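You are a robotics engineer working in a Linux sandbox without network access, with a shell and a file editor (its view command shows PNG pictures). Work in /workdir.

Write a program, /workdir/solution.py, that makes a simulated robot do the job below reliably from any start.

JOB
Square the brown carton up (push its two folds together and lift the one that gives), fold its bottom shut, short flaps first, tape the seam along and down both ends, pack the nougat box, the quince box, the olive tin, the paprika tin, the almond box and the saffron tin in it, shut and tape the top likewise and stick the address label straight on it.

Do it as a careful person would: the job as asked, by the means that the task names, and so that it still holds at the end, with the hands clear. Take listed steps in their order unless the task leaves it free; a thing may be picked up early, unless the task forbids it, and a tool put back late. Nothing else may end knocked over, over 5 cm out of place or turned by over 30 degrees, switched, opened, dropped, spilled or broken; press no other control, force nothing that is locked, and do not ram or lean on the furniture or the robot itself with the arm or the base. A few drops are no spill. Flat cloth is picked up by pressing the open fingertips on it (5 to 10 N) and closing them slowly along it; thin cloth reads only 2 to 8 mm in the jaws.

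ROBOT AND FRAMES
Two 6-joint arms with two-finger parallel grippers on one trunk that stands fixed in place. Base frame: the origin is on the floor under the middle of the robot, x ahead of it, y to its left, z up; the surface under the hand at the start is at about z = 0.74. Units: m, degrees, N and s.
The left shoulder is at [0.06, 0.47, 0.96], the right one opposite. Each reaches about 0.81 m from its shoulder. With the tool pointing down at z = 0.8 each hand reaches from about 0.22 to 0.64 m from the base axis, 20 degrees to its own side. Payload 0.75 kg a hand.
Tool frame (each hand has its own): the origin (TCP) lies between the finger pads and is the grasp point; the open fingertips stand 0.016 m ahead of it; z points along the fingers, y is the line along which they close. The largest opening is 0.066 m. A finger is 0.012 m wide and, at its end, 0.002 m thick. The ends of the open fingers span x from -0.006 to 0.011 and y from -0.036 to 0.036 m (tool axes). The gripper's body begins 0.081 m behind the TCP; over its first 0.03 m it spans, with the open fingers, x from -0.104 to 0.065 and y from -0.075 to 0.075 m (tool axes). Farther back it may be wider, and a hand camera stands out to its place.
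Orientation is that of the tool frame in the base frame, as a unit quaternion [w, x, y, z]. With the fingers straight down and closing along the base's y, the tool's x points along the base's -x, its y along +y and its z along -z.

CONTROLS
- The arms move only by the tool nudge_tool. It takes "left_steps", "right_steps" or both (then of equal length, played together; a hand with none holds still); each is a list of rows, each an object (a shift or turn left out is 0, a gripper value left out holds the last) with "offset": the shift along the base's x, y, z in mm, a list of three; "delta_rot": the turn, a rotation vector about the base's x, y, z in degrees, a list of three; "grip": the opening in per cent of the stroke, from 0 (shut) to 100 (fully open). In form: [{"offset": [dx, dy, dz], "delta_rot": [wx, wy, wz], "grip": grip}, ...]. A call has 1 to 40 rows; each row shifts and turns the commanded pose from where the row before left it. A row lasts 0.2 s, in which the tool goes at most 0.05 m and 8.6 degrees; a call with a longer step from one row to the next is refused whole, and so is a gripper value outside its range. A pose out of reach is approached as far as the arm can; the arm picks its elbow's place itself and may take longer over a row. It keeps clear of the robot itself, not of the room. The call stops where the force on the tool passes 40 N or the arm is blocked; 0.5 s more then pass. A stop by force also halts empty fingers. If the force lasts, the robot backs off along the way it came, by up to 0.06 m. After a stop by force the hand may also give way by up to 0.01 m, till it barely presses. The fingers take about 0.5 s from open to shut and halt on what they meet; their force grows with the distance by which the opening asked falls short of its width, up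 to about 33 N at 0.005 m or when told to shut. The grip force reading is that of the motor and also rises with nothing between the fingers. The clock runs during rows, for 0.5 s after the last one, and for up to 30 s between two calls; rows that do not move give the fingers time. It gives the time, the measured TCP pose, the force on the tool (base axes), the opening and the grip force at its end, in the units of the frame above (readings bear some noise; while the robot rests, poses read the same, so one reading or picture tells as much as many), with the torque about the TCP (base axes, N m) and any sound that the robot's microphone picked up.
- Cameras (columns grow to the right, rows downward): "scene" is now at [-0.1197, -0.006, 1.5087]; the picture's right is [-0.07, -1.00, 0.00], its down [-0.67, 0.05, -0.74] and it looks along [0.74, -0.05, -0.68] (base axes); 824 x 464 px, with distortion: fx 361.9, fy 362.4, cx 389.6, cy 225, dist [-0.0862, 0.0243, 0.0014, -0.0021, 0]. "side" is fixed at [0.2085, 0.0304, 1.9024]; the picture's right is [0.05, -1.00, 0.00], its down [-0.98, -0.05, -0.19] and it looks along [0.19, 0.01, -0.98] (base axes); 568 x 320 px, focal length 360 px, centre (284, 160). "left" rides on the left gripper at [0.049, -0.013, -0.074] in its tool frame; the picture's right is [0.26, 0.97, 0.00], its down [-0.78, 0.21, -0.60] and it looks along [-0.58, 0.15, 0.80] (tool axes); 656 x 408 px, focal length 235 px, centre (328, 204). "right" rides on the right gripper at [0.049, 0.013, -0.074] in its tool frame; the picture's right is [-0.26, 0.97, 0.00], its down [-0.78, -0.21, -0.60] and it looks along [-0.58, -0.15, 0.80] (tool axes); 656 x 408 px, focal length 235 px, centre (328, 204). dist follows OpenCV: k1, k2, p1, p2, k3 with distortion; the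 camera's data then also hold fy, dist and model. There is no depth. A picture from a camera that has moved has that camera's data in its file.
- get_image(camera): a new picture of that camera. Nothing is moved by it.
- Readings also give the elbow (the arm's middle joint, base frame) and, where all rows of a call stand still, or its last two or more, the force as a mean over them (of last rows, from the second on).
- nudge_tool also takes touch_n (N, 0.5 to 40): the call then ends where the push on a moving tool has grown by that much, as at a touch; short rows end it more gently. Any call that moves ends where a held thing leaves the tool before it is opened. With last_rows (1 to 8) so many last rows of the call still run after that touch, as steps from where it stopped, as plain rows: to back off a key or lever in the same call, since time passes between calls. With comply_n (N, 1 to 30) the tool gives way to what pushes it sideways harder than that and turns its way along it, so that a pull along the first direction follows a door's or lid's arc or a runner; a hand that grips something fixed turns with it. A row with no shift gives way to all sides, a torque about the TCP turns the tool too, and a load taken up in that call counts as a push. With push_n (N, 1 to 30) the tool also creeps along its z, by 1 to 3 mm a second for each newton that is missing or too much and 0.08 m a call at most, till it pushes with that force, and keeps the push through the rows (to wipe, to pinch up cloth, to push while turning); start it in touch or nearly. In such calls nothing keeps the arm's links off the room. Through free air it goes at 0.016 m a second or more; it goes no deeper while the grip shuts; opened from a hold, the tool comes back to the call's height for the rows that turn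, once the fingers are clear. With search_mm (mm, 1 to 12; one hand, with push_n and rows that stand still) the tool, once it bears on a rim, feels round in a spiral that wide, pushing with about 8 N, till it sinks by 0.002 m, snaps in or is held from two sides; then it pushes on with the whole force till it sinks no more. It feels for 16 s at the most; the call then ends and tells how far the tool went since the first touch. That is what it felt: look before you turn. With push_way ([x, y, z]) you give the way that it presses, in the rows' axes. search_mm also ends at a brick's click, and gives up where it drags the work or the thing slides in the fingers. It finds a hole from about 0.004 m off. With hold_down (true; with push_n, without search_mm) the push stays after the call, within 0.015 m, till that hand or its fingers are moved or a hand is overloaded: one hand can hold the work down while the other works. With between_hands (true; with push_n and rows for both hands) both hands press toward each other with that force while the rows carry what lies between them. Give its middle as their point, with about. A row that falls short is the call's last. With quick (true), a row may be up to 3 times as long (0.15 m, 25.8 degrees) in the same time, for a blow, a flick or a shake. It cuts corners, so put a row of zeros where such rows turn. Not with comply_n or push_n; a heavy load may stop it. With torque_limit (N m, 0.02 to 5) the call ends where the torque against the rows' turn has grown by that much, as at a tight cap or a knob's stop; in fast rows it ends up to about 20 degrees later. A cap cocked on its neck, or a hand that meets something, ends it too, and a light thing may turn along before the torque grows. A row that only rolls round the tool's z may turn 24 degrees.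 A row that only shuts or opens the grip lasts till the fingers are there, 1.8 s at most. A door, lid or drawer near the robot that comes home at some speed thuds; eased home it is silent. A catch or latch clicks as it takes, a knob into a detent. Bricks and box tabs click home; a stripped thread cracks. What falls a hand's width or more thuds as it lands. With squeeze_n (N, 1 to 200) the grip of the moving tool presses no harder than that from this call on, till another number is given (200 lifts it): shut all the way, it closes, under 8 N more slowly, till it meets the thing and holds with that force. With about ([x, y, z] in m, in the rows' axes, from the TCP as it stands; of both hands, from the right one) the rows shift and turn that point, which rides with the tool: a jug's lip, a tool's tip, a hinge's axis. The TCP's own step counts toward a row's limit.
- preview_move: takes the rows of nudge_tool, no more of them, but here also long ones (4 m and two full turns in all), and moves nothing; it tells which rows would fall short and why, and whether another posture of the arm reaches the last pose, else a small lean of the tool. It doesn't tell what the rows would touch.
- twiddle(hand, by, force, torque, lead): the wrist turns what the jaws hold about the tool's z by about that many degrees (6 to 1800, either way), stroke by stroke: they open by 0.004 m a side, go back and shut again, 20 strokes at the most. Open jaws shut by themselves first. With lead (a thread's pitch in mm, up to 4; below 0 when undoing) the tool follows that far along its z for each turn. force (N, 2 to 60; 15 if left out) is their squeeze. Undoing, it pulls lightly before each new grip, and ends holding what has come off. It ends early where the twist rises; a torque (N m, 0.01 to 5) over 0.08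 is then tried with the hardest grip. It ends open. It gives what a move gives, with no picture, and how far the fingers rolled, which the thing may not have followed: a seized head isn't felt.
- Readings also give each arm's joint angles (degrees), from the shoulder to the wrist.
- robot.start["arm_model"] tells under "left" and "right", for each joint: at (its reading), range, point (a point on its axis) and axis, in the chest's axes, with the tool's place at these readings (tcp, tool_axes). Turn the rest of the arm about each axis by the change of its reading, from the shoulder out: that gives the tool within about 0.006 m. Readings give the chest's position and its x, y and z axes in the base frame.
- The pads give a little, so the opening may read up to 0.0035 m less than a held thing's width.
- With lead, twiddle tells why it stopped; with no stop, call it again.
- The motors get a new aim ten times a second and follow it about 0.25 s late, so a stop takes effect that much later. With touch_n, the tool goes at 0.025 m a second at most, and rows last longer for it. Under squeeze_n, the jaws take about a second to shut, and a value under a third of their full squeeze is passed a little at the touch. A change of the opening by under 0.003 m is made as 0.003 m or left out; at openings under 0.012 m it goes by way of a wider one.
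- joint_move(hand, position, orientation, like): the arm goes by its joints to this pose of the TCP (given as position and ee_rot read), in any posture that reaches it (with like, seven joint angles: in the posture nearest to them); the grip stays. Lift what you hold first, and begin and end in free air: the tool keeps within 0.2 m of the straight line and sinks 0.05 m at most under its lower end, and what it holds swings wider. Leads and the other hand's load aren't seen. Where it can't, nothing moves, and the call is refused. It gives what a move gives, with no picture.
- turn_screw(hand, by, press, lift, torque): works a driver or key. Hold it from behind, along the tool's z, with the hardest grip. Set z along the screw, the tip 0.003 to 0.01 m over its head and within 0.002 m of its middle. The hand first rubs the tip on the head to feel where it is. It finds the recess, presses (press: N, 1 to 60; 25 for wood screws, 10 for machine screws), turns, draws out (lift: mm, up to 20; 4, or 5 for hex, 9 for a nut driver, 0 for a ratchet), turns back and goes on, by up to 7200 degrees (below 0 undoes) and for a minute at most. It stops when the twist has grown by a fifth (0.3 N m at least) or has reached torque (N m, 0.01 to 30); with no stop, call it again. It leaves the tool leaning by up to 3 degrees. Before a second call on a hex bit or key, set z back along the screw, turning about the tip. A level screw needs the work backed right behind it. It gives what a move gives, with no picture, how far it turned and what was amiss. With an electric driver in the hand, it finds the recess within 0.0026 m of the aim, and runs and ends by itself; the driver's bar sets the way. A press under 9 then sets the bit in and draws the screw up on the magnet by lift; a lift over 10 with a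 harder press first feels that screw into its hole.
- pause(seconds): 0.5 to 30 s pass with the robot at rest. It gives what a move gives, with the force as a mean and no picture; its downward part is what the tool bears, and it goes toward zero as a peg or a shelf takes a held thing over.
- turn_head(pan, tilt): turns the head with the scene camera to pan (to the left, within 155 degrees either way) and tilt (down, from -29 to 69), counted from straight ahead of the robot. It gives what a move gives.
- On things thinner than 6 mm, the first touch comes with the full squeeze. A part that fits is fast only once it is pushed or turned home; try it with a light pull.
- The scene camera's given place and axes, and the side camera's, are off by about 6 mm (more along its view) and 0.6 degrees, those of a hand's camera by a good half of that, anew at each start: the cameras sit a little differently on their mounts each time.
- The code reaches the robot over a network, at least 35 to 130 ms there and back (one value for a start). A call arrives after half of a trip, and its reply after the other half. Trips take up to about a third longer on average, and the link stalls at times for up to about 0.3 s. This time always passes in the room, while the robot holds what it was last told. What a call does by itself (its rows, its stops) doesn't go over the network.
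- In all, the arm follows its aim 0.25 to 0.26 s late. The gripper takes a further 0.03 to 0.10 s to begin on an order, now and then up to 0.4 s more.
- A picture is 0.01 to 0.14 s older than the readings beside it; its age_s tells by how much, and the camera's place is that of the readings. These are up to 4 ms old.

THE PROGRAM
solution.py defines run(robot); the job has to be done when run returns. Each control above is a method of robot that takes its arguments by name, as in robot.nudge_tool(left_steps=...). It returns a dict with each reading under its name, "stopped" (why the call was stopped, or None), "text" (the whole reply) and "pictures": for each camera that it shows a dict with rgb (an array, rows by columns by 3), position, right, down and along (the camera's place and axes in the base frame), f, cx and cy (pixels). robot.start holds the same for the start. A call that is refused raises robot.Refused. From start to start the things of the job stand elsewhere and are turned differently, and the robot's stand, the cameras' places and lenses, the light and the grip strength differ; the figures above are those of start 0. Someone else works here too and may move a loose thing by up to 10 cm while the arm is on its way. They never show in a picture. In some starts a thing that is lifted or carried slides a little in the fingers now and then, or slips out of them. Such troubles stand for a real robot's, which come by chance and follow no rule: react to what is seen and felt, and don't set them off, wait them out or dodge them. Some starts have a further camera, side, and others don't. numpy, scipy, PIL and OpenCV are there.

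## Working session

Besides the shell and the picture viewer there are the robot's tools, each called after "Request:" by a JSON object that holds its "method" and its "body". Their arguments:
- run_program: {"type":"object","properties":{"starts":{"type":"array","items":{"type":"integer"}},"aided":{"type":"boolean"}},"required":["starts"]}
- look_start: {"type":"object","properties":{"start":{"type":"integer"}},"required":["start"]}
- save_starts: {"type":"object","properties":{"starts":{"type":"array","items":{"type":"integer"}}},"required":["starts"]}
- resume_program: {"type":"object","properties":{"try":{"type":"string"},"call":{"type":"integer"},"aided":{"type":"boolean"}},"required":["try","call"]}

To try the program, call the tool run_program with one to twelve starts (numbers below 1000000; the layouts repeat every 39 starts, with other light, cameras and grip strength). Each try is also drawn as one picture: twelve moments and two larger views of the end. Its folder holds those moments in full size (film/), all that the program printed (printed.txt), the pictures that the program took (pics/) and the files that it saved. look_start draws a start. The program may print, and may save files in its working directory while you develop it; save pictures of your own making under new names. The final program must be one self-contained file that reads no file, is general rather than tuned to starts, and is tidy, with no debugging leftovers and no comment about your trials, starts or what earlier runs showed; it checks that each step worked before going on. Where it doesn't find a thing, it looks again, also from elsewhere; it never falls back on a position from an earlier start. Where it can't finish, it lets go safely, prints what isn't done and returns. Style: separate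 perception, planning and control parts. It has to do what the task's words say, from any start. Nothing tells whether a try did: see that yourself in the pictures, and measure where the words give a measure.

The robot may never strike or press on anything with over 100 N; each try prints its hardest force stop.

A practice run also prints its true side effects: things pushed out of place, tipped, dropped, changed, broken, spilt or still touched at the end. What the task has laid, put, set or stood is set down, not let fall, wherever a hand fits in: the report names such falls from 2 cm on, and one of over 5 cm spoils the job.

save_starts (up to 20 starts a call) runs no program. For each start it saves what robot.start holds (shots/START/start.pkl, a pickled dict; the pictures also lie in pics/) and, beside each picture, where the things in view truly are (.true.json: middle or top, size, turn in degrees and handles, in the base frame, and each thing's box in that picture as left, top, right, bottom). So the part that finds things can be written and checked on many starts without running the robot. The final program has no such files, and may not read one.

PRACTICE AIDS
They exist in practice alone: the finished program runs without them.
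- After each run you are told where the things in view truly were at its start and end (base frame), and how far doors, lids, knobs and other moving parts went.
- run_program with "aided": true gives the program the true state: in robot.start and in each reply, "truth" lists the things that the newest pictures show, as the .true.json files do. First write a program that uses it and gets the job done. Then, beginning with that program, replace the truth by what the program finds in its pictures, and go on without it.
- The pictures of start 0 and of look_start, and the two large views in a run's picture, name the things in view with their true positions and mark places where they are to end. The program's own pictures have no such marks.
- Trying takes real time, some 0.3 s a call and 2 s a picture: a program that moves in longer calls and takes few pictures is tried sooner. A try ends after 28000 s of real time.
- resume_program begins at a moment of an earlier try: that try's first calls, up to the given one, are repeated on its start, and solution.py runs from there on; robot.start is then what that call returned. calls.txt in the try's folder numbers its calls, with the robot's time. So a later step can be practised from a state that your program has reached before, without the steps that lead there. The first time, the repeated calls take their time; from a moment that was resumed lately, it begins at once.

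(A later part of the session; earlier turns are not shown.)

```bash
cd /workdir && cat src/e_plan.py
```

```text
# ======================================================================================
# Planning: room to move, postures and routes
# ======================================================================================

PARK = {h: inverse(h, Pose(SHOULDER[h] + vec(0.27, 0, 0.1), DOWN)) for h in HANDS}
OTHER = {"left": "right", "right": "left"}


def block(low, high):
    return Box(Pose((vec(*low) + high) / 2, np.eye(3)), (vec(*high) - low) / 2)


class Room:
    """What the arms have to keep clear of: the parts of each thing."""

    def __init__(self):
        self.things = {"table": [block((-1, -2, 0), (2, 2, TABLE))],
                       "platform": [block((-0.3, -0.7, 0), (PLATFORM_FRONT - 0.01, 0.7, PLATFORM_TOP - 0.01))],
                       "leaflet": [block((0.58, -0.25, 0), (0.9, 0.3, 0.95))]}

    def gaps(self, balls, but=()):
        """For each ball, how far it keeps from everything."""
        return np.min([part.distance(balls[:, :3]) for name, parts in self.things.items() if name not in but
                       for part in parts], axis=0) - balls[:, 3]


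def between(balls, others):
    """For each ball, how far it keeps from the others."""
    apart = np.linalg.norm(balls[:, None, :3] - others[:, :3], axis=2) - others[:, 3]
    return apart.min(1) - balls[:, 3]


def raised(hand, q, height):
    """A posture like q with the hand that much higher, or as near to that as the arm comes."""
    higher = inverse(hand, forward(hand, q) + Z * height, q)
    if joint_margin(higher) > 0 and np.abs(higher - q).max() < 40 and abs(higher[4]) > 14 and higher[4] * q[4] > 0:
        return higher
    return q - vec(0, np.degrees(height / 0.4), 0, 0, 0, 0)


def route(hand, start, end, gap_at):
    """Postures that lead from start to end; gap_at tells how much room a list of postures has."""
    wanted = min(0.025, gap_at([start]) - 0.002, gap_at([end]) - 0.002)
    home = np.r_[PARK[hand][:3], (start[3:] + end[3:]) / 2]
    home[4] = np.sign(end[4]) * max(abs(home[4]), 30)
    ways = [[raised(hand, start, a)] * (a > 0) + middle + [raised(hand, end, b)] * (b > 0) + [end]
            for middle in ([], [home])
            for a, b in ((0, 0), (0.04, 0), (0, 0.04), (0.04, 0.04), (0.1, 0), (0, 0.1), (0.1, 0.1), (0.2, 0.2))]
    best = (-1, None)
    for way in ways:
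        gap = gap_at([q for a, b in zip([start] + way, way) for q in joint_path(hand, a, b)])
        if gap >= wanted:
            return way
        best = max(best, (gap, way), key=lambda item: item[0])
    if best[0] < min(wanted, 0) - 0.004:
        raise Failure(f"the {hand} arm finds no free way")
    return best[1]


def viewpoints(hand, mount, points, heights, offsets, gap_at, aside=0):
    """Postures whose hand camera has most of the points in the part of its picture that the fingers leave free."""
    sight, target, found = frame(mount.R @ vec(0, -0.42, 1), x=X), np.mean(points, axis=0), []
    for height, offset, around, roll in itertools.product(heights, offsets, range(0, 360, 60), range(0, 360, 30)):
        eye = target + aside + heading(around + roll / 6) * offset + Z * height
        R = frame(target - eye, x=heading(roll)) @ sight.T
        q = inverse(hand, Pose(eye - R @ mount.p, R))
        if joint_margin(q) > 8 and q[4] > 20 and q[2] > 30 and abs(q[3]) < 100 and abs(q[5]) < 165 and gap_at([q]) > 0.035:
            x, y, z = ((points - eye) @ R @ mount.R).T
            found.append((((np.abs(x) < 1.25 * z) & (np.abs(y + 0.43 * z) < 0.38 * z)).sum(), q))
    return [q for count, q in found if count == max(count for count, _ in found)]


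def shortest_tour(start, postures):
    tour, left = [start], list(postures)
    while left:
        tour.append(left.pop(int(np.argmin([np.abs(q - tour[-1]).max() for q in left]))))
    return tour[1:]


# A stroke is a list of stops of one tool: its pose, and the force and torque that it exerts there.

def wrench(force, lever=(0, 0, 0)):
    """A force that the tool exerts at this offset from the TCP, with its torque."""
    return np.r_[force, cross(lever, force)]


def stop(pose, force=0 * Z):
    return pose, wrench(force, pose.R[:, 2] * TIP)


def rate(hand, stroke, gap_at, flipped=False):
    """The least margin along a stroke, in degrees and millimetres alike, and its first posture."""
    q = inverse(hand, stroke[0][0])
    postures = [flip(q) if flipped and q is not None else q]
    for pose, _ in stroke[1:]:
        postures.append(None if postures[-1] is None else inverse(hand, pose, postures[-1]))
    if postures[-1] is None:
        return -99.0, None
    joints = min(min(joint_margin(q), abs(q[4]) - 10, q[2] - 30) for q in postures)
    return min(joints, 1000 * gap_at(postures)), postures[0]


def best_stroke(hand, strokes, gap_at, near, flips=(False,), enough=12):
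    """The margin, index and first posture of the best of these strokes; earlier ones are preferred."""
    rated = [(*rate(hand, stroke, gap_at, flipped), i) for i, stroke in enumerate(strokes) for flipped in flips]
    margin, q, i = max(rated, key=lambda r: -99 if r[1] is None else
                       min(r[0], enough) - 0.01 * np.abs(r[1] - near).max() - 3 * r[2] / len(strokes))
    return margin, i, q


def leaning(toward, tilt):
    """The direction that points down, and by tilt toward a level direction."""
    return -Z * cosd(tilt) + toward * sind(tilt)


def within_reach(hand, point, z):
    """z, leant away from the shoulder till the wrist is well within reach."""
    away = unit((point - SHOULDER[hand]) * (1, 1, 0))
    for _ in range(60):
        if norm(point - z * (HAND_LENGTH + TIP) - SHOULDER[hand]) < 0.575:
            break
        z = unit(z + away * 0.02)
    return z


def at_edge(point, R, x):
    """The tool's pose that has this point on the fingertips' end, so far along the tool's x."""
    return Pose(point - R @ vec(x, 0, TIP), R)


BACK_EDGE, TIP_MIDDLE, FRONT_EDGE = -0.006, 0.0025, 0.011


def part_way(carton, goal, part):
    return carton.moved(carton.numbers[:3] + (goal.numbers[:3] - carton.numbers[:3]) * part)


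# ======================================================================================
# Planning: the strokes that square the carton up, stand it, fold it and turn it over
# ======================================================================================

def dragging(carton, goal):
    """Both hands press on the flat carton and take it along; they let go after stop -3."""
    strokes = {h: [] for h in HANDS}
    for hand, side in zip(HANDS, (1, -1)):
        R = frame(leaning(-Y * side, 8), y=Y)
        spots = [c.middle + heading(90 + c.yaw - (carton.yaw + goal.yaw) / 2) * side * 0.09
                 for c in (part_way(carton, goal, part) for part in np.linspace(0, 1, 5))]
        poses = [at_edge(spot + Z * 0.004, R, TIP_MIDDLE) for spot in spots]
        force = unit(spots[-1] - spots[0]) * 2 - Z * 6
        strokes[hand] = ([stop(poses[0] + Z * 0.06), stop(poses[0] + Z * 0.012), stop(poses[0]), stop(poses[0], -Z * 6)]
                         + [stop(pose, force) for pose in poses[1:]] + [stop(poses[-1] + Z * 0.003), stop(poses[-1] + Z * 0.06)])
    return strokes


def fold_tools(carton, corner):
    """The tools' axes for pushing on the two folds."""
    left, right = 17 + min(70, 45 * np.clip((corner - 30) / 80, 0, 2)), 20 + 25 * np.clip((corner - 30) / 60, 0, 1)
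    return frame(leaning(carton.u, left), y=carton.w), frame(leaning(-carton.u, right), y=-carton.w)


def popping(carton):
    """Both hands come down beside the flat carton's folds and push; from stop 5 on the right one lifts its fold."""
    u, (left, right) = carton.u, fold_tools(carton, 0)
    low = carton.middle * (1, 1, 0) - u * 0.177 + Z * (TABLE + 0.0055)
    strokes = {"left": [stop(at_edge(low - u * 0.01 + Z * z, left, BACK_EDGE)) for z in (0.07, 0.015, 0)],
               "right": [stop(at_edge(low + u * 0.364 + Z * (z + 0.003), right, BACK_EDGE)) for z in (0.07, 0.015, 0)]}
    for slope, force in ((0.5, 0), (0.5, 6), (2, 8), (4, 10), (6, 12), (8, 14), (10, 16), (12, 18)):
        way = u * cosd(slope) + Z * sind(slope)
        strokes["left"].append(stop(at_edge(low, left, BACK_EDGE), way * force))
        strokes["right"].append(stop(at_edge(low + way * 0.354, right, BACK_EDGE), -way * force))
    return strokes


def squeezing(carton, stops):
    """Both hands on the two sharp folds, through these stops: the corner's angle, how far they press in, how hard."""
    u, strokes = carton.u, {h: [] for h in HANDS}
    for corner, lead, force in stops:
        slope = np.interp(corner, (max(45, carton.corner), 120, 140), (0, 24, 30))
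        foot = (carton.middle * (1, 1, 0) + Z * (TABLE + 0.0035)
                + u * (LENGTH / 2 - WIDTH / 2 * cosd(carton.corner) + 0.05 * (cosd(carton.corner) - cosd(corner))))
        low = foot + LENGTH * (Z * sind(slope) - u * cosd(slope))
        high = foot + WIDTH * (u * cosd(corner - slope) + Z * sind(corner - slope))
        way, (left, right) = unit(high - low), fold_tools(carton, corner)
        strokes["left"].append(stop(at_edge(low - u * 0.003 + Z * 0.002 + way * lead, left, BACK_EDGE), way * force))
        strokes["right"].append(stop(at_edge(high + u * 0.003 - way * lead, right, BACK_EDGE), -way * force))
    return strokes


def standing_up(carton, goal):
    """Ways for the right hand to pinch the lying carton's upper near flap and tip the carton onto its far ones."""
    strokes = []
    for skew in (25, 10, 40):
        poses = []
        for part in np.linspace(0, 1, 13):
            R = rot_z(carton.yaw + (goal.yaw - carton.yaw) * part ** 2) @ rot_x(90 - 90 * part)
            pose = Pose(carton.middle + (goal.middle - carton.middle) * part, R)
            lowest = pose @ vec(0, -(WIDTH + CARD) / 2, -HEIGHT / 2 - FLAP)
            pose = pose + Z * (TABLE + 0.002 * cosd(90 * part) + 0.004 * sind(180 * part) - lowest[2])
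            bend = max(0, 12 - 72 * part)
            way = vec(0, -sind(bend), -cosd(bend))
            hinge = vec(0.02, WIDTH / 2 * sind(carton.corner) + CARD / 2, HEIGHT / 2 + 0.001)
            poses.append(pose @ Pose(hinge - way * 0.052, frame(way * cosd(skew) - X * sind(skew), x=X)))
        under, back = poses[0] - Z * 0.009, -poses[0].R[:, 2]
        strokes.append([stop(p) for p in [under + back * 0.045 + Z * 0.01, under, *poses, poses[-1] - poses[-1].R[:, 2] * 0.05]])
    return strokes


def shifting(carton, goal):
    """Ways to pinch a raised long flap and slide the carton by it."""
    strokes = []
    for side, roll in itertools.product((LEFT, RIGHT), (1, -1)):
        poses = [c.hinge(side) @ Pose(Z * 0.057, frame(-Z, y=roll * Y))
                 for c in (part_way(carton, goal, part) for part in np.linspace(0, 1, 9))]
        strokes.append([stop(p) for p in [poses[0] + Z * 0.045, poses[0], *(p + Z * 0.002 for p in poses), poses[-1] + Z * 0.045]])
    return strokes


SHORT_CREASE, LONG_CREASE = 0.0028, 0.0058  # N m per degree


def folding(carton, side, stops, axes, way=1, pressing=True):
    """Fingertips that fold a flap in (or out, with way -1) through these stops of angle and radius.

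    axes gives the tool's axes from the angle and the point of touch.
    """
    hinge, stroke = carton.hinge(side), []
    ahead, stiffness = -way * hinge.R[:, 1], (LONG_CREASE if side % 2 else SHORT_CREASE) * pressing
    for angle, radius in stops:
        along, face = Z * cosd(angle) + ahead * sind(angle), Z * sind(angle) - ahead * cosd(angle)
        point = hinge.p + Z * 0.001 + along * radius
        R = axes(angle, point)
        lean = atan2d(R[:, 2] @ ahead, -R[2, 2])
        if angle < -lean:  # then the flap's edge rides on the side of the fingers
            point, face = point + (along + R[:, 2]) * (0.07 - radius), -Z * sind(lean) - ahead * cosd(lean)
        thickness = 0.0015 + 0.0085 * abs(face @ R[:, 0]) + 0.002 * abs(face @ R[:, 1])
        moment = stiffness * np.clip(angle - way * carton.flaps[side], 0, 0.22 * max(angle, 0) + 24)
        stroke.append(stop(at_edge(point + face * thickness, R, TIP_MIDDLE), -face * moment / radius))
    return stroke


def led_in(stroke, *offsets):
    """The stroke, after stops at these offsets from its first."""
    return [stop(stroke[0][0] + offset) for offset in offsets] + stroke


def short_side(carton, hand):
    """The short flap that lies toward this hand's side."""
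    return FAR if (carton.u[1] > 0) == (hand == "left") else NEAR


def overfolding(carton, hand, side):
    """A short flap is folded well past shut, so that it stays near shut, and let back; the hold is at stop 8."""
    out = carton.hinge(side).R[:, 1]
    if carton.stance == ON_FLAPS:
        deepest, radii = 143, (0.052, 0.05, 0.045, 0.035, 0.026, 0.024, 0.024)

        def axes(angle, point):
            return frame(within_reach(hand, point, leaning(-out, np.interp(angle, (0, 100), (20, 5)))), x=-out)
    else:
        deepest, radii = 137, (0.055, 0.055, 0.055, 0.048, 0.04, 0.04, 0.042)

        def axes(angle, point):
            if side == FAR:
                return frame(within_reach(hand, point, leaning(-carton.w, 20)), x=carton.w)
            return frame(within_reach(hand, point, leaning(-out, 22)), x=-out)

    first = min(carton.flaps[side], 85)
    angles = np.maximum((first, 20, 45, 65, 90, 110, deepest), first)
    stops = [(a, np.interp(a, (0, 20, 45, 65, 90, 110, deepest), radii)) for a in angles]
    back = folding(carton, side, [(a, radii[4]) for a in (110, 80, 60)], axes, pressing=False)
    clear = (out * cosd(first) + Z * sind(first)) * 0.018
    return led_in(folding(carton, side, stops, axes), clear + Z * 0.04, clear) + back + [stop(back[-1][0] + Z * 0.07)]


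def splaying(carton, hand):
    """A long flap is bent outward, out of the way, and let back; the hold is at stop 10."""
    side = LEFT if hand == "left" else RIGHT
    out = carton.hinge(side).R[:, 1]

    def axes(angle, point):
        return frame(within_reach(hand, point, leaning(-out, 25)), x=carton.w)

    first = min(-carton.flaps[side], 60)
    stroke = folding(carton, side, [(a, 0.052) for a in np.linspace(first, 120, 9)], axes, -1)
    back = folding(carton, side, [(a, 0.052) for a in (105, 85, 65)], axes, -1, False)
    clear = (Z * sind(first) - out * cosd(first)) * 0.014
    return led_in(stroke, clear + Z * 0.04, clear) + back + [stop(back[-1][0] + Z * 0.06)]


def closing(carton, hand):
    """Ways to fold a long flap shut."""
    side, strokes = LEFT if hand == "left" else RIGHT, []
    out, first = carton.hinge(side).R[:, 1], carton.flaps[side] - 2
    for skew in (0, 12, 25):
        R = frame(leaning(-out * cosd(skew) + carton.u * sind(skew), 45), x=-Z)
        stroke = folding(carton, side, [(a, 0.052) for a in np.linspace(first, 90, 12)], lambda angle, point: R)
        clear = out * 0.02 + Z * 0.015 * (first > 20)
        back = clear - R[:, 2] * 0.035
        strokes.append(led_in(stroke, back + Z * 0.03, back, clear))
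    return strokes


def on_lid(carton, back, aside, skew, tilt):
    """The left tool's pose with its fingertips on the shut flaps, so far toward the near end and to the left."""
    R = frame(leaning(carton.u * sind(skew) - carton.w * cosd(skew), tilt), x=-Z)
    return at_edge(carton.top - carton.u * back + carton.w * aside, R, FRONT_EDGE)


def flap_arc(carton, angle):
    """From a place on the shut left flap to where that is with the flap at this angle."""
    return 0.0526 * (carton.w * (1 - sind(angle)) + Z * cosd(angle))


def spanning(carton):
    """The left hand folds its flap shut again and holds both down, a finger on each."""
    pose = on_lid(carton, 0.072, 0, 35, 42)
    return ([stop(pose + flap_arc(carton, 35) + Z * 0.02), stop(pose + flap_arc(carton, 38))]
            + [stop(pose + flap_arc(carton, a), -(Z * sind(a) + carton.w * cosd(a)) * (a - 45) / 7.5) for a in range(50, 91, 10)]
            + [stop(pose, -Z * 17)])


def pinning(carton):
    """The left hand holds the carton down beside the tape's way."""
    pose = on_lid(carton, 0.04, 0.053, 25, 45)
    return [stop(pose + Z * 0.012), stop(pose + Z * 0.004), stop(pose, -Z * 3), stop(pose, -Z * 15)]


def turning_over(carton, goal):
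    """The open left hand rolls the carton about the shut right one, which is its other pivot."""
    start, end = carton.middle + Z * 0.002, goal.middle - Z * 0.006
    keys = ([(0, start[2], 4)] * 2 + [(0, 0.89, 4)]
            + [(a, np.interp(a, (0, 25, 90, 180), (0.905, 0.918, 0.91, 0.85)), np.interp(a, (110, 180), (4, 10)))
               for a in range(0, 181, 10)] + [(180, 0.81, 13)] + [(180, end[2], 13)] * 2)
    strokes = {h: [] for h in HANDS}
    for i, (angle, height, tilt) in enumerate(keys):
        c = part_way(carton, goal, angle / 180)
        middle, force = vec(*c.middle[:2], height), c.w * (8 if 0 < i < len(keys) - 1 else 0)
        left = frame(-c.w, y=rot(c.w, 186 + angle) @ c.u) @ rot_y(tilt)
        strokes["left"].append(stop(at_edge(middle + c.w * 0.073, left, BACK_EDGE), -force))
        strokes["right"].append(stop(at_edge(middle - c.w * 0.073 - Z * 0.009, frame(c.w, x=-Z) @ rot_y(35), BACK_EDGE), force))
    for hand, side in zip(HANDS, (1, -1)):
        last, out = strokes[hand][-1][0], goal.w * side
        strokes[hand] = (led_in(strokes[hand], carton.w * side * 0.035 + Z * 0.01, carton.w * side * 0.012)
                         + [stop(last + out * 0.015), stop(last + out * 0.025 + Z * 0.05), stop(last + out * 0.04 + Z * 0.15)])
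    return strokes


# ======================================================================================
# Planning: the strokes with the tape gun, the goods and the label
# ======================================================================================

GUN_GRIP = Pose(vec(-0.179, 0.0325, -0.004), rot_y(-42) @ DOWN)
GUN_WEIGHT, GUN_MIDDLE = 2.8, vec(-0.12, 0.049, 0)


def gun_stop(gun, grip, force=0 * Z):
    """The stop that has the gun at this pose, carried, and exerting this force with its roller."""
    tool = gun @ grip
    return tool, wrench(Z * GUN_WEIGHT, gun @ GUN_MIDDLE - tool.p) + wrench(force, gun.p - tool.p)


def fetching_gun(gun, grip):
    """The gun is gripped at stop 2; backward, this puts it down."""
    tool = gun @ grip
    return [stop(tool - tool.R[:, 2] * 0.06 + Z * 0.03), stop(tool - tool.R[:, 2] * 0.035), stop(tool)] + [
        gun_stop(gun + Z * height, grip) for height in (0.003, 0.02, 0.1)]


# The roller's middle along the seam and above the lid; the way it is led into an end and its push
# on the lid; the gun's pitch, and its slew, which keeps the side plate off the far edge.
TAPING = {
    "over the far end": [(-0.135, 0.03, 0, 0, 62, 3)],
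    "behind the far end": [(-0.138, 0, 0, 0, 68, 5), (-0.133, -0.046, 0, 0, 75, 5)],
    "onto the far end": [(-0.123, -0.046, 1, 0, 75, 5)],
    "up the far end": [(-0.123, -0.025, 1, 0, 73, 5), (-0.122, -0.006, 1, 0, 70, 3), (-0.12, 0.004, 1, 1, 68, 2),
                       (-0.1145, 0.009, 0.8, 3, 67, 1), (-0.108, 0.01, 0.5, 4.5, 66, 0), (-0.095, 0.01, 0, 4.5, 66, 0)],
    "to the left hand": [(-0.04, 0.01, 0, 4.5, 66, 0)],
    "past the middle": [(0.035, 0.01, 0, 4.5, 56, 0)],
    "to the near edge": [(0.09, 0.01, 0, 4, 44, 0)],
    "round the near edge": [(0.11, 0.01, 0, 3.5, 40, 0), (0.121, 0.007, 0, 2, 38, 0), (0.127, -0.002, 0, 1, 37, 0),
                            (0.128, -0.019, 0, 0, 36, 0)],
    "onto the near end": [(0.121, -0.02, -1, 0, 36, 0)],
    "down the near end": [(0.121, -0.064, -1, 0, 36, 0)],
    "off": [(0.135, -0.05, 0, 0, 38, 0), (0.142, -0.02, 0, 0, 42, 0), (0.135, 0.06, 0, 0, 48, 0)],
}


def taping(carton, grip, *legs, lead=0):
    """The gun is drawn toward the robot, handle first; at the ends it is led into the wall by lead."""
    way, stroke = -carton.u, []
    for along, above, into, down, pitch, slew in (row for leg in legs for row in TAPING[leg]):
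        nose, up = -way * cosd(pitch) - Z * sind(pitch), Z * cosd(pitch) - way * sind(pitch)
        gun = Pose(carton.top + way * (along + into * lead) + Z * above, rot_z(-slew) @ np.column_stack([nose, up, cross(nose, up)]))
        stroke.append(gun_stop(gun, grip, (0.25 * way - Z) * down))
    return stroke


STOWAGE = {  # along and across the carton, above the table; where along its length it is gripped
    "nougat box": (0.055, -0.004, 0.008, 0), "quince box": (0, -0.028, 0.004, 0.012),
    "olive tin": (-0.056, 0.022, 0.008, -0.012), "paprika tin": (0, 0.037, 0.004, -0.01),
    "almond box": (0, -0.028, 0.038, 0.008), "saffron tin": (0, 0.035, 0.044, -0.004),
}


def goods_grip(name, half):
    return at_tips(vec(STOWAGE[name][3], 0, half[2] - 0.014), frame(leaning(-X, 12), x=X))


def picking(name, box):
    """Ways to take one of the goods; the hand looks from the first stop."""
    tools = [box.pose @ Pose(0 * Z, rot_z(turn)) @ goods_grip(name, box.half) for turn in (0, 180)]
    return [[stop(tool + Z * z) for z in (0.085, 0.028, 0, 0.03, 0.09)] for tool in tools]


def stowed(name, half, carton):
    along, across, floor, _ = STOWAGE[name]
    middle = carton.middle * (1, 1, 0) + carton.u * along + carton.w * across + Z * (TABLE + floor + half[2])
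    return Box(Pose(middle, rot_z(carton.yaw + 90)), half)


def stowing(name, half, carton):
    """Goods at the ends go in leaning, so that the hand clears the short flaps; they are let go at stop 3."""
    along, grip, place = STOWAGE[name][0], goods_grip(name, half), stowed(name, half, carton).pose
    tilt = 17 * np.sign(along)
    rise = 0.004 + half[2] * (cosd(tilt) - 1) + half[1] * abs(sind(tilt))
    down = (place.turned(rot(carton.w, -tilt), place.p) + Z * rise) @ grip
    over = (place - carton.u * along * 0.9 + Z * (rise + 0.035)) @ grip
    top = over + Z * (0.96 - over.p[2])
    return [stop(p) for p in (top, over, down + Z * 0.012, down, down + Z * 0.02, over + Z * 0.02, top)]


def peeling(label):
    """Ways to pinch the label's free end and peel it off; it is pinched at stop 2."""
    way, strokes = label.pose.R[:, 0], []
    for pitch, side in itertools.product((35, 45, 55), (1, -1)):
        tool = at_tips(label.pose.p - way * 0.033, frame(leaning(way, 90 - pitch), y=side * Z))
        strokes.append([stop(tool + way * ahead + Z * up) for ahead, up in
                        ((-0.03, 0.04), (-0.03, 0.002), (0, 0), (0.023, 0.057), (0.023, 0.12))])
    return strokes


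LABEL_ASIDE = -0.034


def laying(carton, side):
    """The label is laid along the seam, its hanging end first; the fingers draw out after stop 5."""
    middle, R = carton.top + carton.w * LABEL_ASIDE, frame(leaning(carton.u, 65), y=side * Z)
    poses = [at_tips(middle + carton.u * (0.045 - 0.078 * cosd(a)) + Z * (0.078 * sind(a) + 0.003), R) for a in (30, 20, 10, 0)]
    return [stop(p) for p in (poses[0] + Z * 0.07, poses[0] + Z * 0.015, *poses,
                              poses[-1] - carton.u * 0.04 + Z * 0.004, poses[-1] - carton.u * 0.07 + Z * 0.08)]


def dabbing(carton, along):
    """The left fingertips press the label on, so far from its middle."""
    pose = on_lid(carton, -along, LABEL_ASIDE, 0, 35)
    return [stop(pose + Z * 0.04), stop(pose + Z * 0.008), stop(pose), stop(pose, -Z * 5), stop(pose + Z * 0.02)]


# ======================================================================================
# Planning: where to work
# ======================================================================================

def rehearse(room, hand, strokes, opening=0.03, flips=(False,), but=(), load=None):
    """The margin of the best of these strokes, the carton and the other arm aside."""
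    def gap_at(postures):
        balls = [arm_balls(hand, q, opening, load)[:-12] for q in postures]
        return room.gaps(np.concatenate(balls), ("carton", *but)).min()

    best = -99.0
    for stroke, flipped in itertools.product(strokes, flips):
        best = max(best, rate(hand, stroke, gap_at, flipped)[0])
        if best > 15:
            break
    return best


def carton_room(room, carton):
    """How many millimetres the carton keeps from the other things."""
    corners = np.array([part.corners() for part in carton.parts()])
    points = np.concatenate([corners, (corners + corners[:, ::-1][:, [3, 2, 1, 0, 7, 6, 5, 4]]) / 2]).reshape(-1, 3)
    return 1000 * room.gaps(np.c_[points, np.zeros(len(points))], ("carton", "table")).min()


def best_place(places, cost, margins, enough=12):
    """The place of least cost, where each of its margins that is not enough costs too."""
    best = (np.inf, None)
    for place in sorted(places, key=cost):
        total = cost(place)
        for margin in margins(place) if total < best[0] else ():
            total += max(enough - margin, 0) ** 2 / 12
            if total >= best[0]:
                break
        best = min(best, (total, place), key=lambda item: item[0])
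    return best[1]


def squaring_place(room, carton):
    """Where the flat carton is to lie so that both folds can be pushed."""
    def cost(c):
        shift = norm(c.middle - carton.middle) + abs(c.yaw - carton.yaw) / 400
        return (2 * (shift > 0) + 20 * shift + 0.25 * max(abs(c.yaw + 90) - 12, 0)
                + 100 * max(abs(c.middle[1]) - 0.05, 0) + 100 * max(abs(c.middle[0] - 0.4) - 0.025, 0))

    def margins(c):
        yield carton_room(room, c)
        pop, squeeze = popping(c), squeezing(c, [(a, 0, 0) for a in (45, 90, 135)])
        for hand in HANDS:
            yield rehearse(room, hand, [pop[hand][1:4] + squeeze[hand]], 0.066, but=("table",))
        if c is not carton:
            start = carton_room(room, carton)
            yield 12 + 2 * (min(carton_room(room, part_way(carton, c, part)) for part in (0.2, 0.4, 0.7)) - min(start, 4))

    grid = itertools.product(np.arange(0.36, 0.47, 0.02), np.arange(-0.14, 0.17, 0.02), range(-130, -49, 10))
    return best_place([carton] + [carton.moved(numbers) for numbers in grid], cost, margins)


def standing_place(room, carton):
    """Where the lying carton is to be stood, for its short bottom flaps to be folded."""
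    def cost(c):
        return 60 * abs(c.middle[1]) + 100 * abs(c.middle[0] - 0.39) + 0.2 * abs(c.yaw + 90) + 10 * norm(c.middle - carton.middle)

    def margins(c):
        yield carton_room(room, c) - 15
        yield rehearse(room, "right", [stroke[::3] for stroke in standing_up(carton, c)])
        for hand in HANDS:
            yield rehearse(room, hand, [overfolding(c, hand, short_side(c, hand))[::4]])

    grid = itertools.product((0.37, 0.39, 0.41), np.arange(-0.1, 0.15, 0.02), (-105, -90))
    return best_place([Carton(*numbers, carton.corner, ON_FLAPS) for numbers in grid], cost, margins)


GUN_LOAD = np.c_[GUN_GRIP.inverse() @ GUN_BALLS[:, :3], GUN_BALLS[:, 3]]


def taping_margins(room, c):
    yield carton_room(room, c) - 10
    yield rehearse(room, "left", [spanning(c)[::7] + pinning(c)[-1:]], 0.066)
    yield rehearse(room, "right", [taping(c, GUN_GRIP, *TAPING)], 0.018, but=("gun",), load=GUN_LOAD)
    for hand in HANDS:
        yield rehearse(room, hand, [stroke[::4] for stroke in closing(c, hand)])


def turning_margins(room, c, goal):
    for hand, stroke in turning_over(c, goal).items():
        yield rehearse(room, hand, [stroke[::5] + stroke[-4:-1]], 0.066 * (hand == "left"), (hand == "left",), ("table",))


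def packing_margins(room, c):
    yield from taping_margins(room, c.with_flaps({LEFT: -73, RIGHT: -73}))
    for hand in HANDS:
        yield rehearse(room, hand, [overfolding(c, hand, short_side(c, hand))[::4]], 0)
        yield rehearse(room, hand, [splaying(c, hand)[::5]])
    for name in ("nougat box", "olive tin"):
        yield rehearse(room, "left", [stowing(name, np.array(GOODS[name][0]) / 2, c)[:4]], 0.05)
    yield rehearse(room, "right", [laying(c, side)[::2] for side in (1, -1)], 0.008, (True, False))


def stations(stance):
    grid = itertools.product(np.arange(0.355, 0.45, 0.015), np.arange(-0.135, 0.1, 0.015), (18, 25, 32, 39, 46))
    return [Carton(*numbers, 90, stance) for numbers in grid]


def station_cost(c):
    return 60 * norm(c.middle[:2] - (0.385, -0.03)) + 0.15 * abs(c.yaw - 32)


def bottom_station(room):
    return best_place(stations(ON_FLAPS), station_cost, lambda c: taping_margins(room, c))


def top_station(room, carton):
    """Where the carton is to come down when it is turned over."""
    return best_place(stations(UPRIGHT), station_cost,
                      lambda c: itertools.chain(turning_margins(room, carton, c), packing_margins(room, c)))
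```

```bash
cd /workdir && cat src/f_ctrl.py dev/harness.py
```

```text
# ======================================================================================
# Control: soft arms with friction, aimed so that they come to rest where wanted
# ======================================================================================

FRICTION_BAND = vec(0.27, 0.28, 0.33, 0.17, 0.17, 0.39)
COMPLIANCE = vec(0.8, 0.26, 0.27, 1.0, 0.45, 3.0)  # degrees per N m
ROWS_PER_CALL = 40
WRIST_BEND = 12
NO_PUSH = np.zeros(6)


class Arm:
    """What is known of one arm: its readings, their zero errors, and what it was last told."""

    def __init__(self, hand, reply):
        self.hand = hand
        self.zero = np.zeros(6)
        self.read(reply)
        self.resync()

    def read(self, reply):
        h = self.hand
        coarse = np.delete(np.array(reply[h + "_joint angles"], float), 2)
        fine = inverse(h, told_tool(h, reply), coarse)
        self.q = fine if fine is not None and np.abs(fine - coarse).max() < 0.15 else coarse
        self.force = np.array(reply[h + "_ft_force"], float)
        self.torque = np.array(reply[h + "_ft_torque"], float)
        self.opening = reply[h + "_gripper_width"]

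    def resync(self):
        """Takes the arm's present place for the one that is wanted."""
        self.wanted = self.q.copy()
        self.way = np.zeros(6)
        self.aim = self.q - self.sag(self.q)
        self.push, self.extra = NO_PUSH, np.zeros(6)
        self.doubt = 1.0

    @property
    def pose(self):
        return forward(self.hand, self.q + self.zero)

    @property
    def goal(self):
        return forward(self.hand, self.wanted + self.zero)

    @property
    def shortfall(self):
        return self.goal.p - self.pose.p

    @property
    def twist(self):
        """The torque about the tool's z, which has little friction in it."""
        return self.torque @ self.pose.R[:, 2]

    @property
    def blocked(self):
        """Whether the tool feels more than friction explains."""
        return norm(self.force + self.push[:3]) > 11

    def sag(self, q):
        """How far the arm's weight bends each joint."""
        tool, elbow, wrist, axes = arm_chain(self.hand, q)
        middle = wrist + 0.1 * tool.R[:, 2]
        shoulder = SHOULDER[self.hand]

        def lever(joint, origin, point):
            return cross(axes[joint], point - origin)[2]

        return -vec(0, 1.9 * lever(1, shoulder, elbow) + 1.7 * lever(1, shoulder, middle),
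                    2.0 * lever(2, elbow, middle), 5.3 * lever(3, wrist, middle), 3.0 * lever(4, wrist, middle), 0)

    def give(self, q, push):
        """How far each joint yields while the tool exerts this force and torque."""
        tool, elbow, wrist, axes = arm_chain(self.hand, q)
        origins = (SHOULDER[self.hand], SHOULDER[self.hand], elbow, wrist, wrist, wrist)
        return COMPLIANCE * [axis @ (cross(tool.p - o, push[:3]) + push[3:]) for axis, o in zip(axes, origins)]

    def joints_along(self, poses):
        path, q = [], self.wanted + self.zero
        for pose in poses:
            q = inverse(self.hand, pose, q)
            if joint_margin(q) < -2:
                raise Failure(f"the {self.hand} arm does not reach {pose.p.round(3)}")
            path.append(q - self.zero)
        return path

    def row_to(self, q):
        """The row that brings the joints to q, ahead of them by their friction, sag and load."""
        q = np.clip(q, JOINT_RANGE[:, 0] + 1, JOINT_RANGE[:, 1] - 1)
        sag = self.sag(q)
        self.way = np.clip(self.way + (q - self.wanted) / 0.1, -1, 1)
        aim = q - sag + self.way * (FRICTION_BAND + 0.45 * np.abs(sag)) + self.give(q, self.push) + self.extra
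        aim = np.clip(aim, JOINT_RANGE[:, 0] - 1, JOINT_RANGE[:, 1] + 1)
        old, new = forward(self.hand, self.aim), forward(self.hand, aim)
        self.wanted, self.aim = q, aim
        return {"offset": ((new.p - old.p) * 1000).tolist(), "delta_rot": to_rotvec(new.R @ old.R.T).tolist()}

    def learn(self, gain):
        """In free air, what is left between wanted and read tells where the aim truly is."""
        if self.blocked:
            return
        self.aim = self.aim + max(gain, self.doubt) * np.clip(self.q - self.wanted, -3, 3)
        self.doubt *= 0.5


class Body:
    """Moves both arms through true poses."""

    def __init__(self, robot):
        self.robot = robot
        self.arms = {h: Arm(h, robot.start) for h in HANDS}
        self.left, self.right = self.arms["left"], self.arms["right"]
        self.reply = robot.start

    def take(self, reply):
        self.reply = reply
        for arm in self.arms.values():
            arm.read(reply)
        return reply

    def send(self, rows, **options):
        """Plays rows; False if a force or an obstacle stopped them."""
        count = len(next(iter(rows.values())))
        for first in range(0, count, ROWS_PER_CALL):
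            steps = {h + "_steps": r[first:first + ROWS_PER_CALL] for h, r in rows.items()}
            reply = self.take(self.robot.nudge_tool(**steps, **options))
            if reply["stopped"]:
                break
        return self.followed(reply, rows)

    def move(self, paths, push=None, step=0.032, turn=6.0, **options):
        """paths: for each hand a pose or a list of poses, passed in step with the other hand's.

        push: for each hand what the tool is to exert there (likewise one or a list); else it stays.
        """
        def listed(item):
            return item if isinstance(item, list) else [item]

        stops = {h: listed(p) for h, p in paths.items()}
        pushes = {h: [np.r_[f, 0, 0, 0][:6] for f in listed((push or {}).get(h, self.arms[h].push))] for h in paths}
        last = {h: (self.arms[h].goal, self.arms[h].push) for h in paths}
        poses, loads = {h: [] for h in paths}, {h: [] for h in paths}
        for i in range(max(map(len, [*stops.values(), *pushes.values()]))):
            ahead = {h: (stops[h][min(i, len(stops[h]) - 1)], pushes[h][min(i, len(pushes[h]) - 1)]) for h in paths}
            gaps = np.array([(*last[h][0].gap(ahead[h][0]), norm(ahead[h][1] - last[h][1])) for h in paths])
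            count = max(1, int(np.ceil((gaps / (step, turn, 4.0)).max() - 1e-6)))
            for h, part in itertools.product(paths, np.arange(1, count + 1) / count):
                poses[h].append(last[h][0].towards(ahead[h][0], part))
                loads[h].append(last[h][1] + (ahead[h][1] - last[h][1]) * part)
            last = ahead
        return self.play({h: self.arms[h].joints_along(poses[h]) for h in paths}, loads, **options)

    def play(self, joints, loads=None, grip=None, free=True, rest=0, **options):
        """free: the move ends in free air, so that what contact added to the aim is dropped."""
        rows = {h: [] for h in joints}
        for h, path in joints.items():
            arm = self.arms[h]
            for i, q in enumerate(path):
                arm.push = loads[h][i] if loads else arm.push
                arm.extra = arm.extra * (1 - free / min(3 - min(i, 2), len(path) - i))
                rows[h].append(arm.row_to(q))
            rows[h] += [{} for _ in range(rest)]
        rows = within_limits(rows)
        for h, opening in (grip or {}).items():
            rows[h][0]["grip"] = float(np.clip(opening / 0.066 * 100, 0, 100))
        done = self.send(rows, **options)
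        if done and free:
            for h in joints:
                self.arms[h].learn(0.35)
        return done

    def insist(self, *hands, gain=1.0, limit=2.0):
        """Against something springy: leads the aim further by what the joints still lack."""
        for h in hands:
            arm = self.arms[h]
            arm.extra = arm.extra + gain * np.clip(arm.wanted - arm.q, -limit, limit)
        return self.play({h: [self.arms[h].wanted] for h in hands}, free=False)

    def travel(self, routes, **options):
        """Goes by the joints through a list of true joint angles for each hand."""
        paths = {}
        for h, stops in routes.items():
            arm, paths[h] = self.arms[h], []
            start = arm.wanted
            for end in np.array(stops) - arm.zero:
                if start[4] * end[4] < 0:
                    middle = start + (end - start) * np.clip(start[4] / (start[4] - end[4]), 0.3, 0.7)
                    middle[4] = np.sign(start[4]) * WRIST_BEND
                    if not (self.play({h: paths[h] + joint_path(h, start, middle)}) and self.bend_over(h)):
                        return False
                    start, paths[h] = arm.wanted, []
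                start, paths[h] = end, paths[h] + joint_path(h, start, end)
        count = max(map(len, paths.values()))
        return self.play({h: path + path[-1:] * (count - len(path)) for h, path in paths.items()}, **options)

    def bend_over(self, hand):
        """Bends the wrist through straight to its other side, which rows cannot be trusted to do."""
        arm = self.arms[hand]
        arm.row_to(arm.wanted * vec(1, 1, 1, 1, -1, 1))
        aim = forward(hand, arm.aim)
        try:
            reply = self.robot.joint_move(hand=hand, position=aim.p.tolist(), like=np.insert(arm.aim, 2, 0).tolist(),
                                          orientation=np.roll(Rotation.from_matrix(aim.R).as_quat(), 1).tolist())
        except self.robot.Refused:
            arm.resync()
            return False
        return self.followed(self.take(reply), [hand])

    def followed(self, reply, hands):
        """Whether the arms did as told; if not, they go on from where they are."""
        astray = any(abs(self.arms[h].q[3] - self.arms[h].wanted[3]) > 60 for h in hands)
        if not (astray or reply["stopped"] or any("out of reach" in key for key in reply)):
            return True
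        for h in hands:
            self.arms[h].resync()
        return False

    def settle(self, *hands, tolerance=0.0012, tries=3):
        """Takes out what friction has left of the last move."""
        for _ in range(tries):
            rows = {}
            for h in hands:
                arm = self.arms[h]
                if norm(arm.shortfall) > tolerance and not arm.blocked:
                    miss = arm.wanted - arm.q
                    arm.way = np.where(np.abs(miss) > 0.08, np.sign(miss), arm.way)
                    rows[h] = [arm.row_to(arm.wanted)]
            if not rows or not self.send(within_limits(rows)):
                return
            for h in rows:
                self.arms[h].learn(0.7)

    def grip(self, hand, opening, **options):
        self.send({hand: [{"grip": float(np.clip(opening / 0.066 * 100, 0, 100))}]}, **options)
        return self.arms[hand].opening


def within_limits(rows):
    """Splits rows that are longer than the robot allows."""
    out = {h: [] for h in rows}
    for together in zip(*rows.values()):
        size = max(max(norm(r.get("offset", 0)) / 49, norm(r.get("delta_rot", 0)) / 8.4) for r in together)
        parts = max(1, int(np.ceil(size)))
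        for h, row in zip(rows, together):
            out[h] += [{key: [x / parts for x in value] for key, value in row.items()} for _ in range(parts)]
    return out



# ---------------------------------------------------------------- development harness
import builtins, pickle, time, glob, copy, traceback, sys, os
np.set_printoptions(precision=1, suppress=True, linewidth=200)
def log(*a):
    with open('log.txt','a') as f: builtins.print(*a,file=f)
def mm(v): return (np.asarray(v)*1000).round().astype(int).tolist()
def _panels(th,fl):
    e=vec(cosd(th),0,sind(th)); n=vec(-sind(th),0,cosd(th)); A=vec(-.105,0,.0035); B=vec(.105,0,.0035)
    W={'front':((A+B)/2-Z*.002,Z,.049),'back':((A+B)/2+e*.14+Z*.002,-Z,.049),'left':(A+e*.07+n*.002,-n,.045),'right':(B+e*.07-n*.002,n,.045)}; o={}
    for k,(c,inw,h) in W.items():
        o['brown carton' if k=='front' else f'brown carton {k} wall']=c
        for s,nm in ((-1,'bottom'),(1,'top')):
            nm=f'brown carton {k} {nm} flap'; a=fl.get(nm,0); o[nm]=c+s*Y*h+.035*(s*Y*cosd(a)+inw*sind(a))
    return o
def true_carton(T,like,off=0*Z):
    fl={n:t['now'] for n,t in T.items() if 'flap' in n}
    ths=[t['now'] if 'back' not in n else 180-t['now'] for n,t in T.items() if n.endswith('wall')]; th=ths[0] if ths else like.corner; P=_panels(th,fl)
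    ns=[n for n in P if n in T]
    if len(ns)<3: return None
    A=np.array([P[n] for n in ns]); B=np.array([T[n]['centre'] for n in ns]); R=Rotation.align_vectors(B-B.mean(0),A-A.mean(0))[0].as_matrix(); K=Pose(B.mean(0)-R@A.mean(0),R)
    m=K@(vec(0,0,.0035)+.07*vec(cosd(th),0,sind(th)))+off; yaw=atan2d(R[1,0],R[0,0])
    if abs(R[2,1])<.7: c=Carton(*m[:2],like.yaw+wrap(yaw-like.yaw),th,LYING,like.flaps*0); c.odd=abs(R[2,2])<.99; return c
    up=R[2,1]>0; end='top' if up else 'bottom'; order=('right','front','left','back') if up else ('right','back','left','front')
    c=Carton(*m[:2],yaw,180-th if up else th,UPRIGHT if up else ON_FLAPS,[fl.get(f'brown carton {k} {end} flap',np.nan) for k in order]).facing(like.yaw)
    c.seen=~np.isnan(c.flaps); c.flaps=np.where(c.seen,c.flaps,like.flaps); c.odd=abs(R[2,1])<.995 or abs(m[2]-c.middle[2])>.004; return c
def true_gun(t,off=0*Z):
    from scipy.optimize import least_squares
    c=np.array(t['centre'])+off; d=np.array(t['handles'][0])+off-c; way=unit(d*(1,1,0)); p=atan2d(d[2],norm(d[:2]))+10.7
    nose,up=-way*cosd(p)-Z*sind(p),Z*cosd(p)-way*sind(p); R0=np.column_stack([nose,up,cross(nose,up)]) if t['tilt']>45 else rot_z(t['yaw'])
    def f(w):
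        R=from_rotvec(w)@R0; return np.r_[(R@vec(-.093,-.0175,0)-d)/.0006,(np.degrees(np.arccos(np.clip(R[2,2],-1,1)))-t['tilt'])/.3,wrap(atan2d(R[1,0],R[0,0])-t['yaw'])/.3]
    R=from_rotvec(least_squares(f,np.zeros(3)+.01).x)@R0; return Pose(c-R@GUN_CENTRE,R)
def gs(g,c): d=g.p-c.top; return 'al %d sd %d up %d p %.0f roll %.0f yaw %.0f'%(*mm([-d@c.u,d@c.w,d[2]]),atan2d(-g.R[2,0],g.R[2,1]),np.degrees(np.arcsin(g.R[2,2])),np.degrees(np.arcsin(-g.R[:,2]@c.u)))
def grip_error(g,tool): e=(tool@GUN_GRIP.inverse()).inverse()@g; return 'shift %s turn %s'%(mm(e@GUN_GRIP.p-GUN_GRIP.p),to_rotvec(e.R).round())
def cs(c): return '%s %s y%.0f c%.1f %s'%(c.stance[:2],mm(c.middle[:2]),c.yaw,c.corner,c.flaps.round().astype(int).tolist() if c.stance!=LYING else '')+(' ODD' if getattr(c,'odd',0) else '')
def _flat(o):
    if isinstance(o,(Pose,Box,Carton,Arm,Room,Eyes)): return ('@',type(o).__name__,_flat(o.__dict__))
    if isinstance(o,dict): return {k:_flat(v) for k,v in o.items()}
    if isinstance(o,list): return [_flat(v) for v in o]
    return copy.deepcopy(o)
def _unflat(o):
    if isinstance(o,tuple) and o and isinstance(o[0],str) and o[0]=='@': x=object.__new__(globals()[o[1]]); x.__dict__.update(_unflat(o[2])); return x
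    if isinstance(o,dict): return {k:_unflat(v) for k,v in o.items()}
    if isinstance(o,list): return [_unflat(v) for v in o]
    return o
class Spy:
    def __init__(s,robot): s.r=robot; s.start=robot.start; s.Refused=robot.Refused; s.T={}; s.n=0; s.t=robot.start.get('time_s',0)
    def __getattr__(s,name):
        def call(**k):
            r=getattr(s.r,name)(**k); s.n+=1; s.t=r.get('time_s',s.t); s.last=r
            if name=='get_image': s.T={t['name']:t for t in r.get('truth') or []}
            odd=[k[:60] for k in r if 'reach' in k]
            if r.get('stopped') or odd or r.get('sound'): log('  !%d t%d'%(s.n,s.t),sys._getframe(1).f_code.co_name,(r.get('stopped') or '')[:110],*odd,r.get('sound') or '')
            return r
        return call
class DevJob(Job):
    def __init__(s,robot):
        if 'left_position' not in robot.start: robot.start=robot.pause(seconds=.5)
        spy=Spy(robot); s.V=[]; s.snaps={}; s.off=0*Z; s.done=0
        if RESUME:
            C=[(_unflat(pickle.load(open(f'/workdir/runs/{r}/snaps.pkl','rb'))[n]),n) for r,n in (RESUME if isinstance(RESUME,list) else [RESUME])]; s.robot=spy; s.body=Body(spy)
            snap,spy.n=min(C,key=lambda c:abs(c[0].get('t',0)-spy.t)*.1*('t' in c[0])+sum(norm(c[0]['arms'][h].q-s.body.arms[h].q) for h in HANDS)); s.__dict__.update(snap)
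            s.body.arms=s.arms; s.body.left,s.body.right=s.arms['left'],s.arms['right']; s.body.take(robot.start)
        else: Job.__init__(s,spy)
    def snap(s,name):
        s.t=s.robot.t
        s.snaps[s.robot.n]=_flat({k:v for k,v in s.__dict__.items() if k not in('robot','body','V','snaps')}); log('== %s call %d t%d'%(name,s.robot.n,s.robot.t))
    def look(s,name='scene',hiding=HANDS):
        v=Job.look(s,name,hiding); s.seen=s.robot.T
        s.V.append(dict(name=name,n=s.robot.n,by=[sys._getframe(i).f_code.co_name for i in range(1,5)],pic=dict(v.picture,rgb=cv2.imencode('.png',v.picture['rgb'])[1]),T=s.robot.T,off=s.off,
            **_flat(dict(pose=v.pose,balls=np.concatenate([s.balls(h) for h in hiding]),tools={h:a.pose for h,a in s.arms.items()},carton=s.carton,gun=s.gun,label=s.label,goods=s.goods,grip=getattr(s,'grip',None)))))
        return v
    def say(s,*hs): log('  t%d'%s.robot.t,sys._getframe(2).f_code.co_name,*[f"{h[0]}:{mm(s.arms[h].pose.p)} sh{mm(s.arms[h].shortfall)} F{s.arms[h].force.round().astype(int).tolist()} w{s.arms[h].opening*1000:.1f}" for h in hs])
    def work(s,strokes,*a,**k):
        ok=Job.work(s,strokes,*a,**k)
        if VERBOSE>1: s.say(*strokes)
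        return ok
    def hold(s,t):
        Job.hold(s,t)
        if VERBOSE>1: s.say(*HANDS); s.look(); c=true_carton(s.seen,s.carton,s.off); log('  held',c and cs(c))
    def find_the_rest(s,view):
        t=[t for t in (true_carton(v['T'],s.carton) for v in s.V[-8:]) if t]; t=t and t[-1]
        if t: s.off=(s.carton.middle-t.middle)*(1,1,0); log('flat',cs(s.carton),'true',cs(t),'zero',s.eyes.zero('left'),s.eyes.zero('right'))
        Job.find_the_rest(s,view)
    def judge(s,old,what):
        t=true_carton(s.seen,s.carton,s.off) if s.seen else None; c=s.carton
        if t is None: log('  %s %d ?'%(what,s.robot.n),cs(c)); return None
        bad=norm(t.middle-c.middle)>.005 or abs(t.yaw-c.yaw)>3 or abs(t.corner-c.corner)>3.5 or np.abs(t.flaps-c.flaps).max()>12
        log('  %s %d'%(what,s.robot.n),cs(t),*(['!!VISION',cs(c)] if bad else ['d',mm((c.middle-t.middle)[:2]),'%.1f %.1f'%(c.yaw-t.yaw,c.corner-t.corner)]))
        if bad and TRUTH: s.note_carton(t); return norm(t.middle-old.middle)
    def see_carton(s,*a,**k):
        old=s.carton; t0=time.process_time()
        try: r=Job.see_carton(s,*a,**k)
        except Failure:
            if not (TRUTH and s.seen): raise
            log('  !!LOST'); r=0
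        s.V[-1]['args']=(a,k); r2=s.judge(old,sys._getframe(1).f_code.co_name)
        return r if r2 is None else r2
    def see_gun_in_hand(s,*a):
        try: Job.see_gun_in_hand(s,*a)
        finally:
            t=s.seen.get('green tape gun'); arm=s.arms['right']; g=arm.pose@s.grip.inverse(); t=t and true_gun(t,s.off)
            if VERBOSE or t and norm(t.p-g.p)>.007 or sys.exc_info()[0]: log('   gun %d'%s.robot.n,gs(g,s.carton),'| true',t and gs(t,s.carton),t and grip_error(t,arm.pose),'w%.1f'%(arm.opening*1000),sys.exc_info()[1] or '')
    def roll(s,leg,lead=0,**k):
        Job.roll(s,leg,lead,**k)
        if VERBOSE and lead: log('   ',leg,'lead %.1f t6 %.2f'%(lead*1000,s.arms['right'].twist),gs(s.arms['right'].pose@s.grip.inverse(),s.carton))
    def see_lying_carton(s): old=s.carton; Job.see_lying_carton(s); s.judge(old,'lying')
    def check(s,name,centre,yaw,period):
        t=getattr(s,'seen',{}).get(name)
        if not t: return None
        d=centre-t['centre']-s.off; a=wrap(yaw-t['yaw'],period); bad=norm(d[:2])>.007 or abs(a)>6
        if bad or VERBOSE and s.done: log('  %s %d'%(name,s.robot.n),'!!VISION' if bad else '',mm(d),round(a),'tilt',t['tilt'])
        return (np.array(t['centre'])+s.off,yaw-a) if bad and TRUTH else None
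    def note_gun(s,g):
        if sys._getframe(1).f_code.co_name!='put_gun_back':
            t=s.check('green tape gun',g@GUN_CENTRE,yaw_of(g),360)
            if t: g=lying_gun((*t[0][:2],t[1]))
        Job.note_gun(s,g)
    def note_feeder(s,p):
        t=s.check('address label',p[0].pose.p,yaw_of(p[0].pose)-90,180); Job.note_feeder(s,feeder_parts((*t[0][:2],t[1]+90)) if t else p)
    def note_goods(s,n,b):
        t=s.check(n,b.pose.p,yaw_of(b.pose),180); Job.note_goods(s,n,Box(Pose(t[0],rot_z(t[1])),b.half) if t else b)
def run(robot):
    job=DevJob(robot); t0=time.process_time()
    try:
        steps=job.steps()
        while job.done<min(len(steps),UNTIL):
            job.snap(steps[job.done][0]); steps[job.done][1](); job.done+=1
        job.snap('end')
    except Exception: log(traceback.format_exc(limit=-4).replace('^','').replace('~',''))
    finally:
        log('cpu %d'%(time.process_time()-t0)); pickle.dump(job.V,open('views.pkl','wb')); pickle.dump(job.snaps,open('snaps.pkl','wb'))
```

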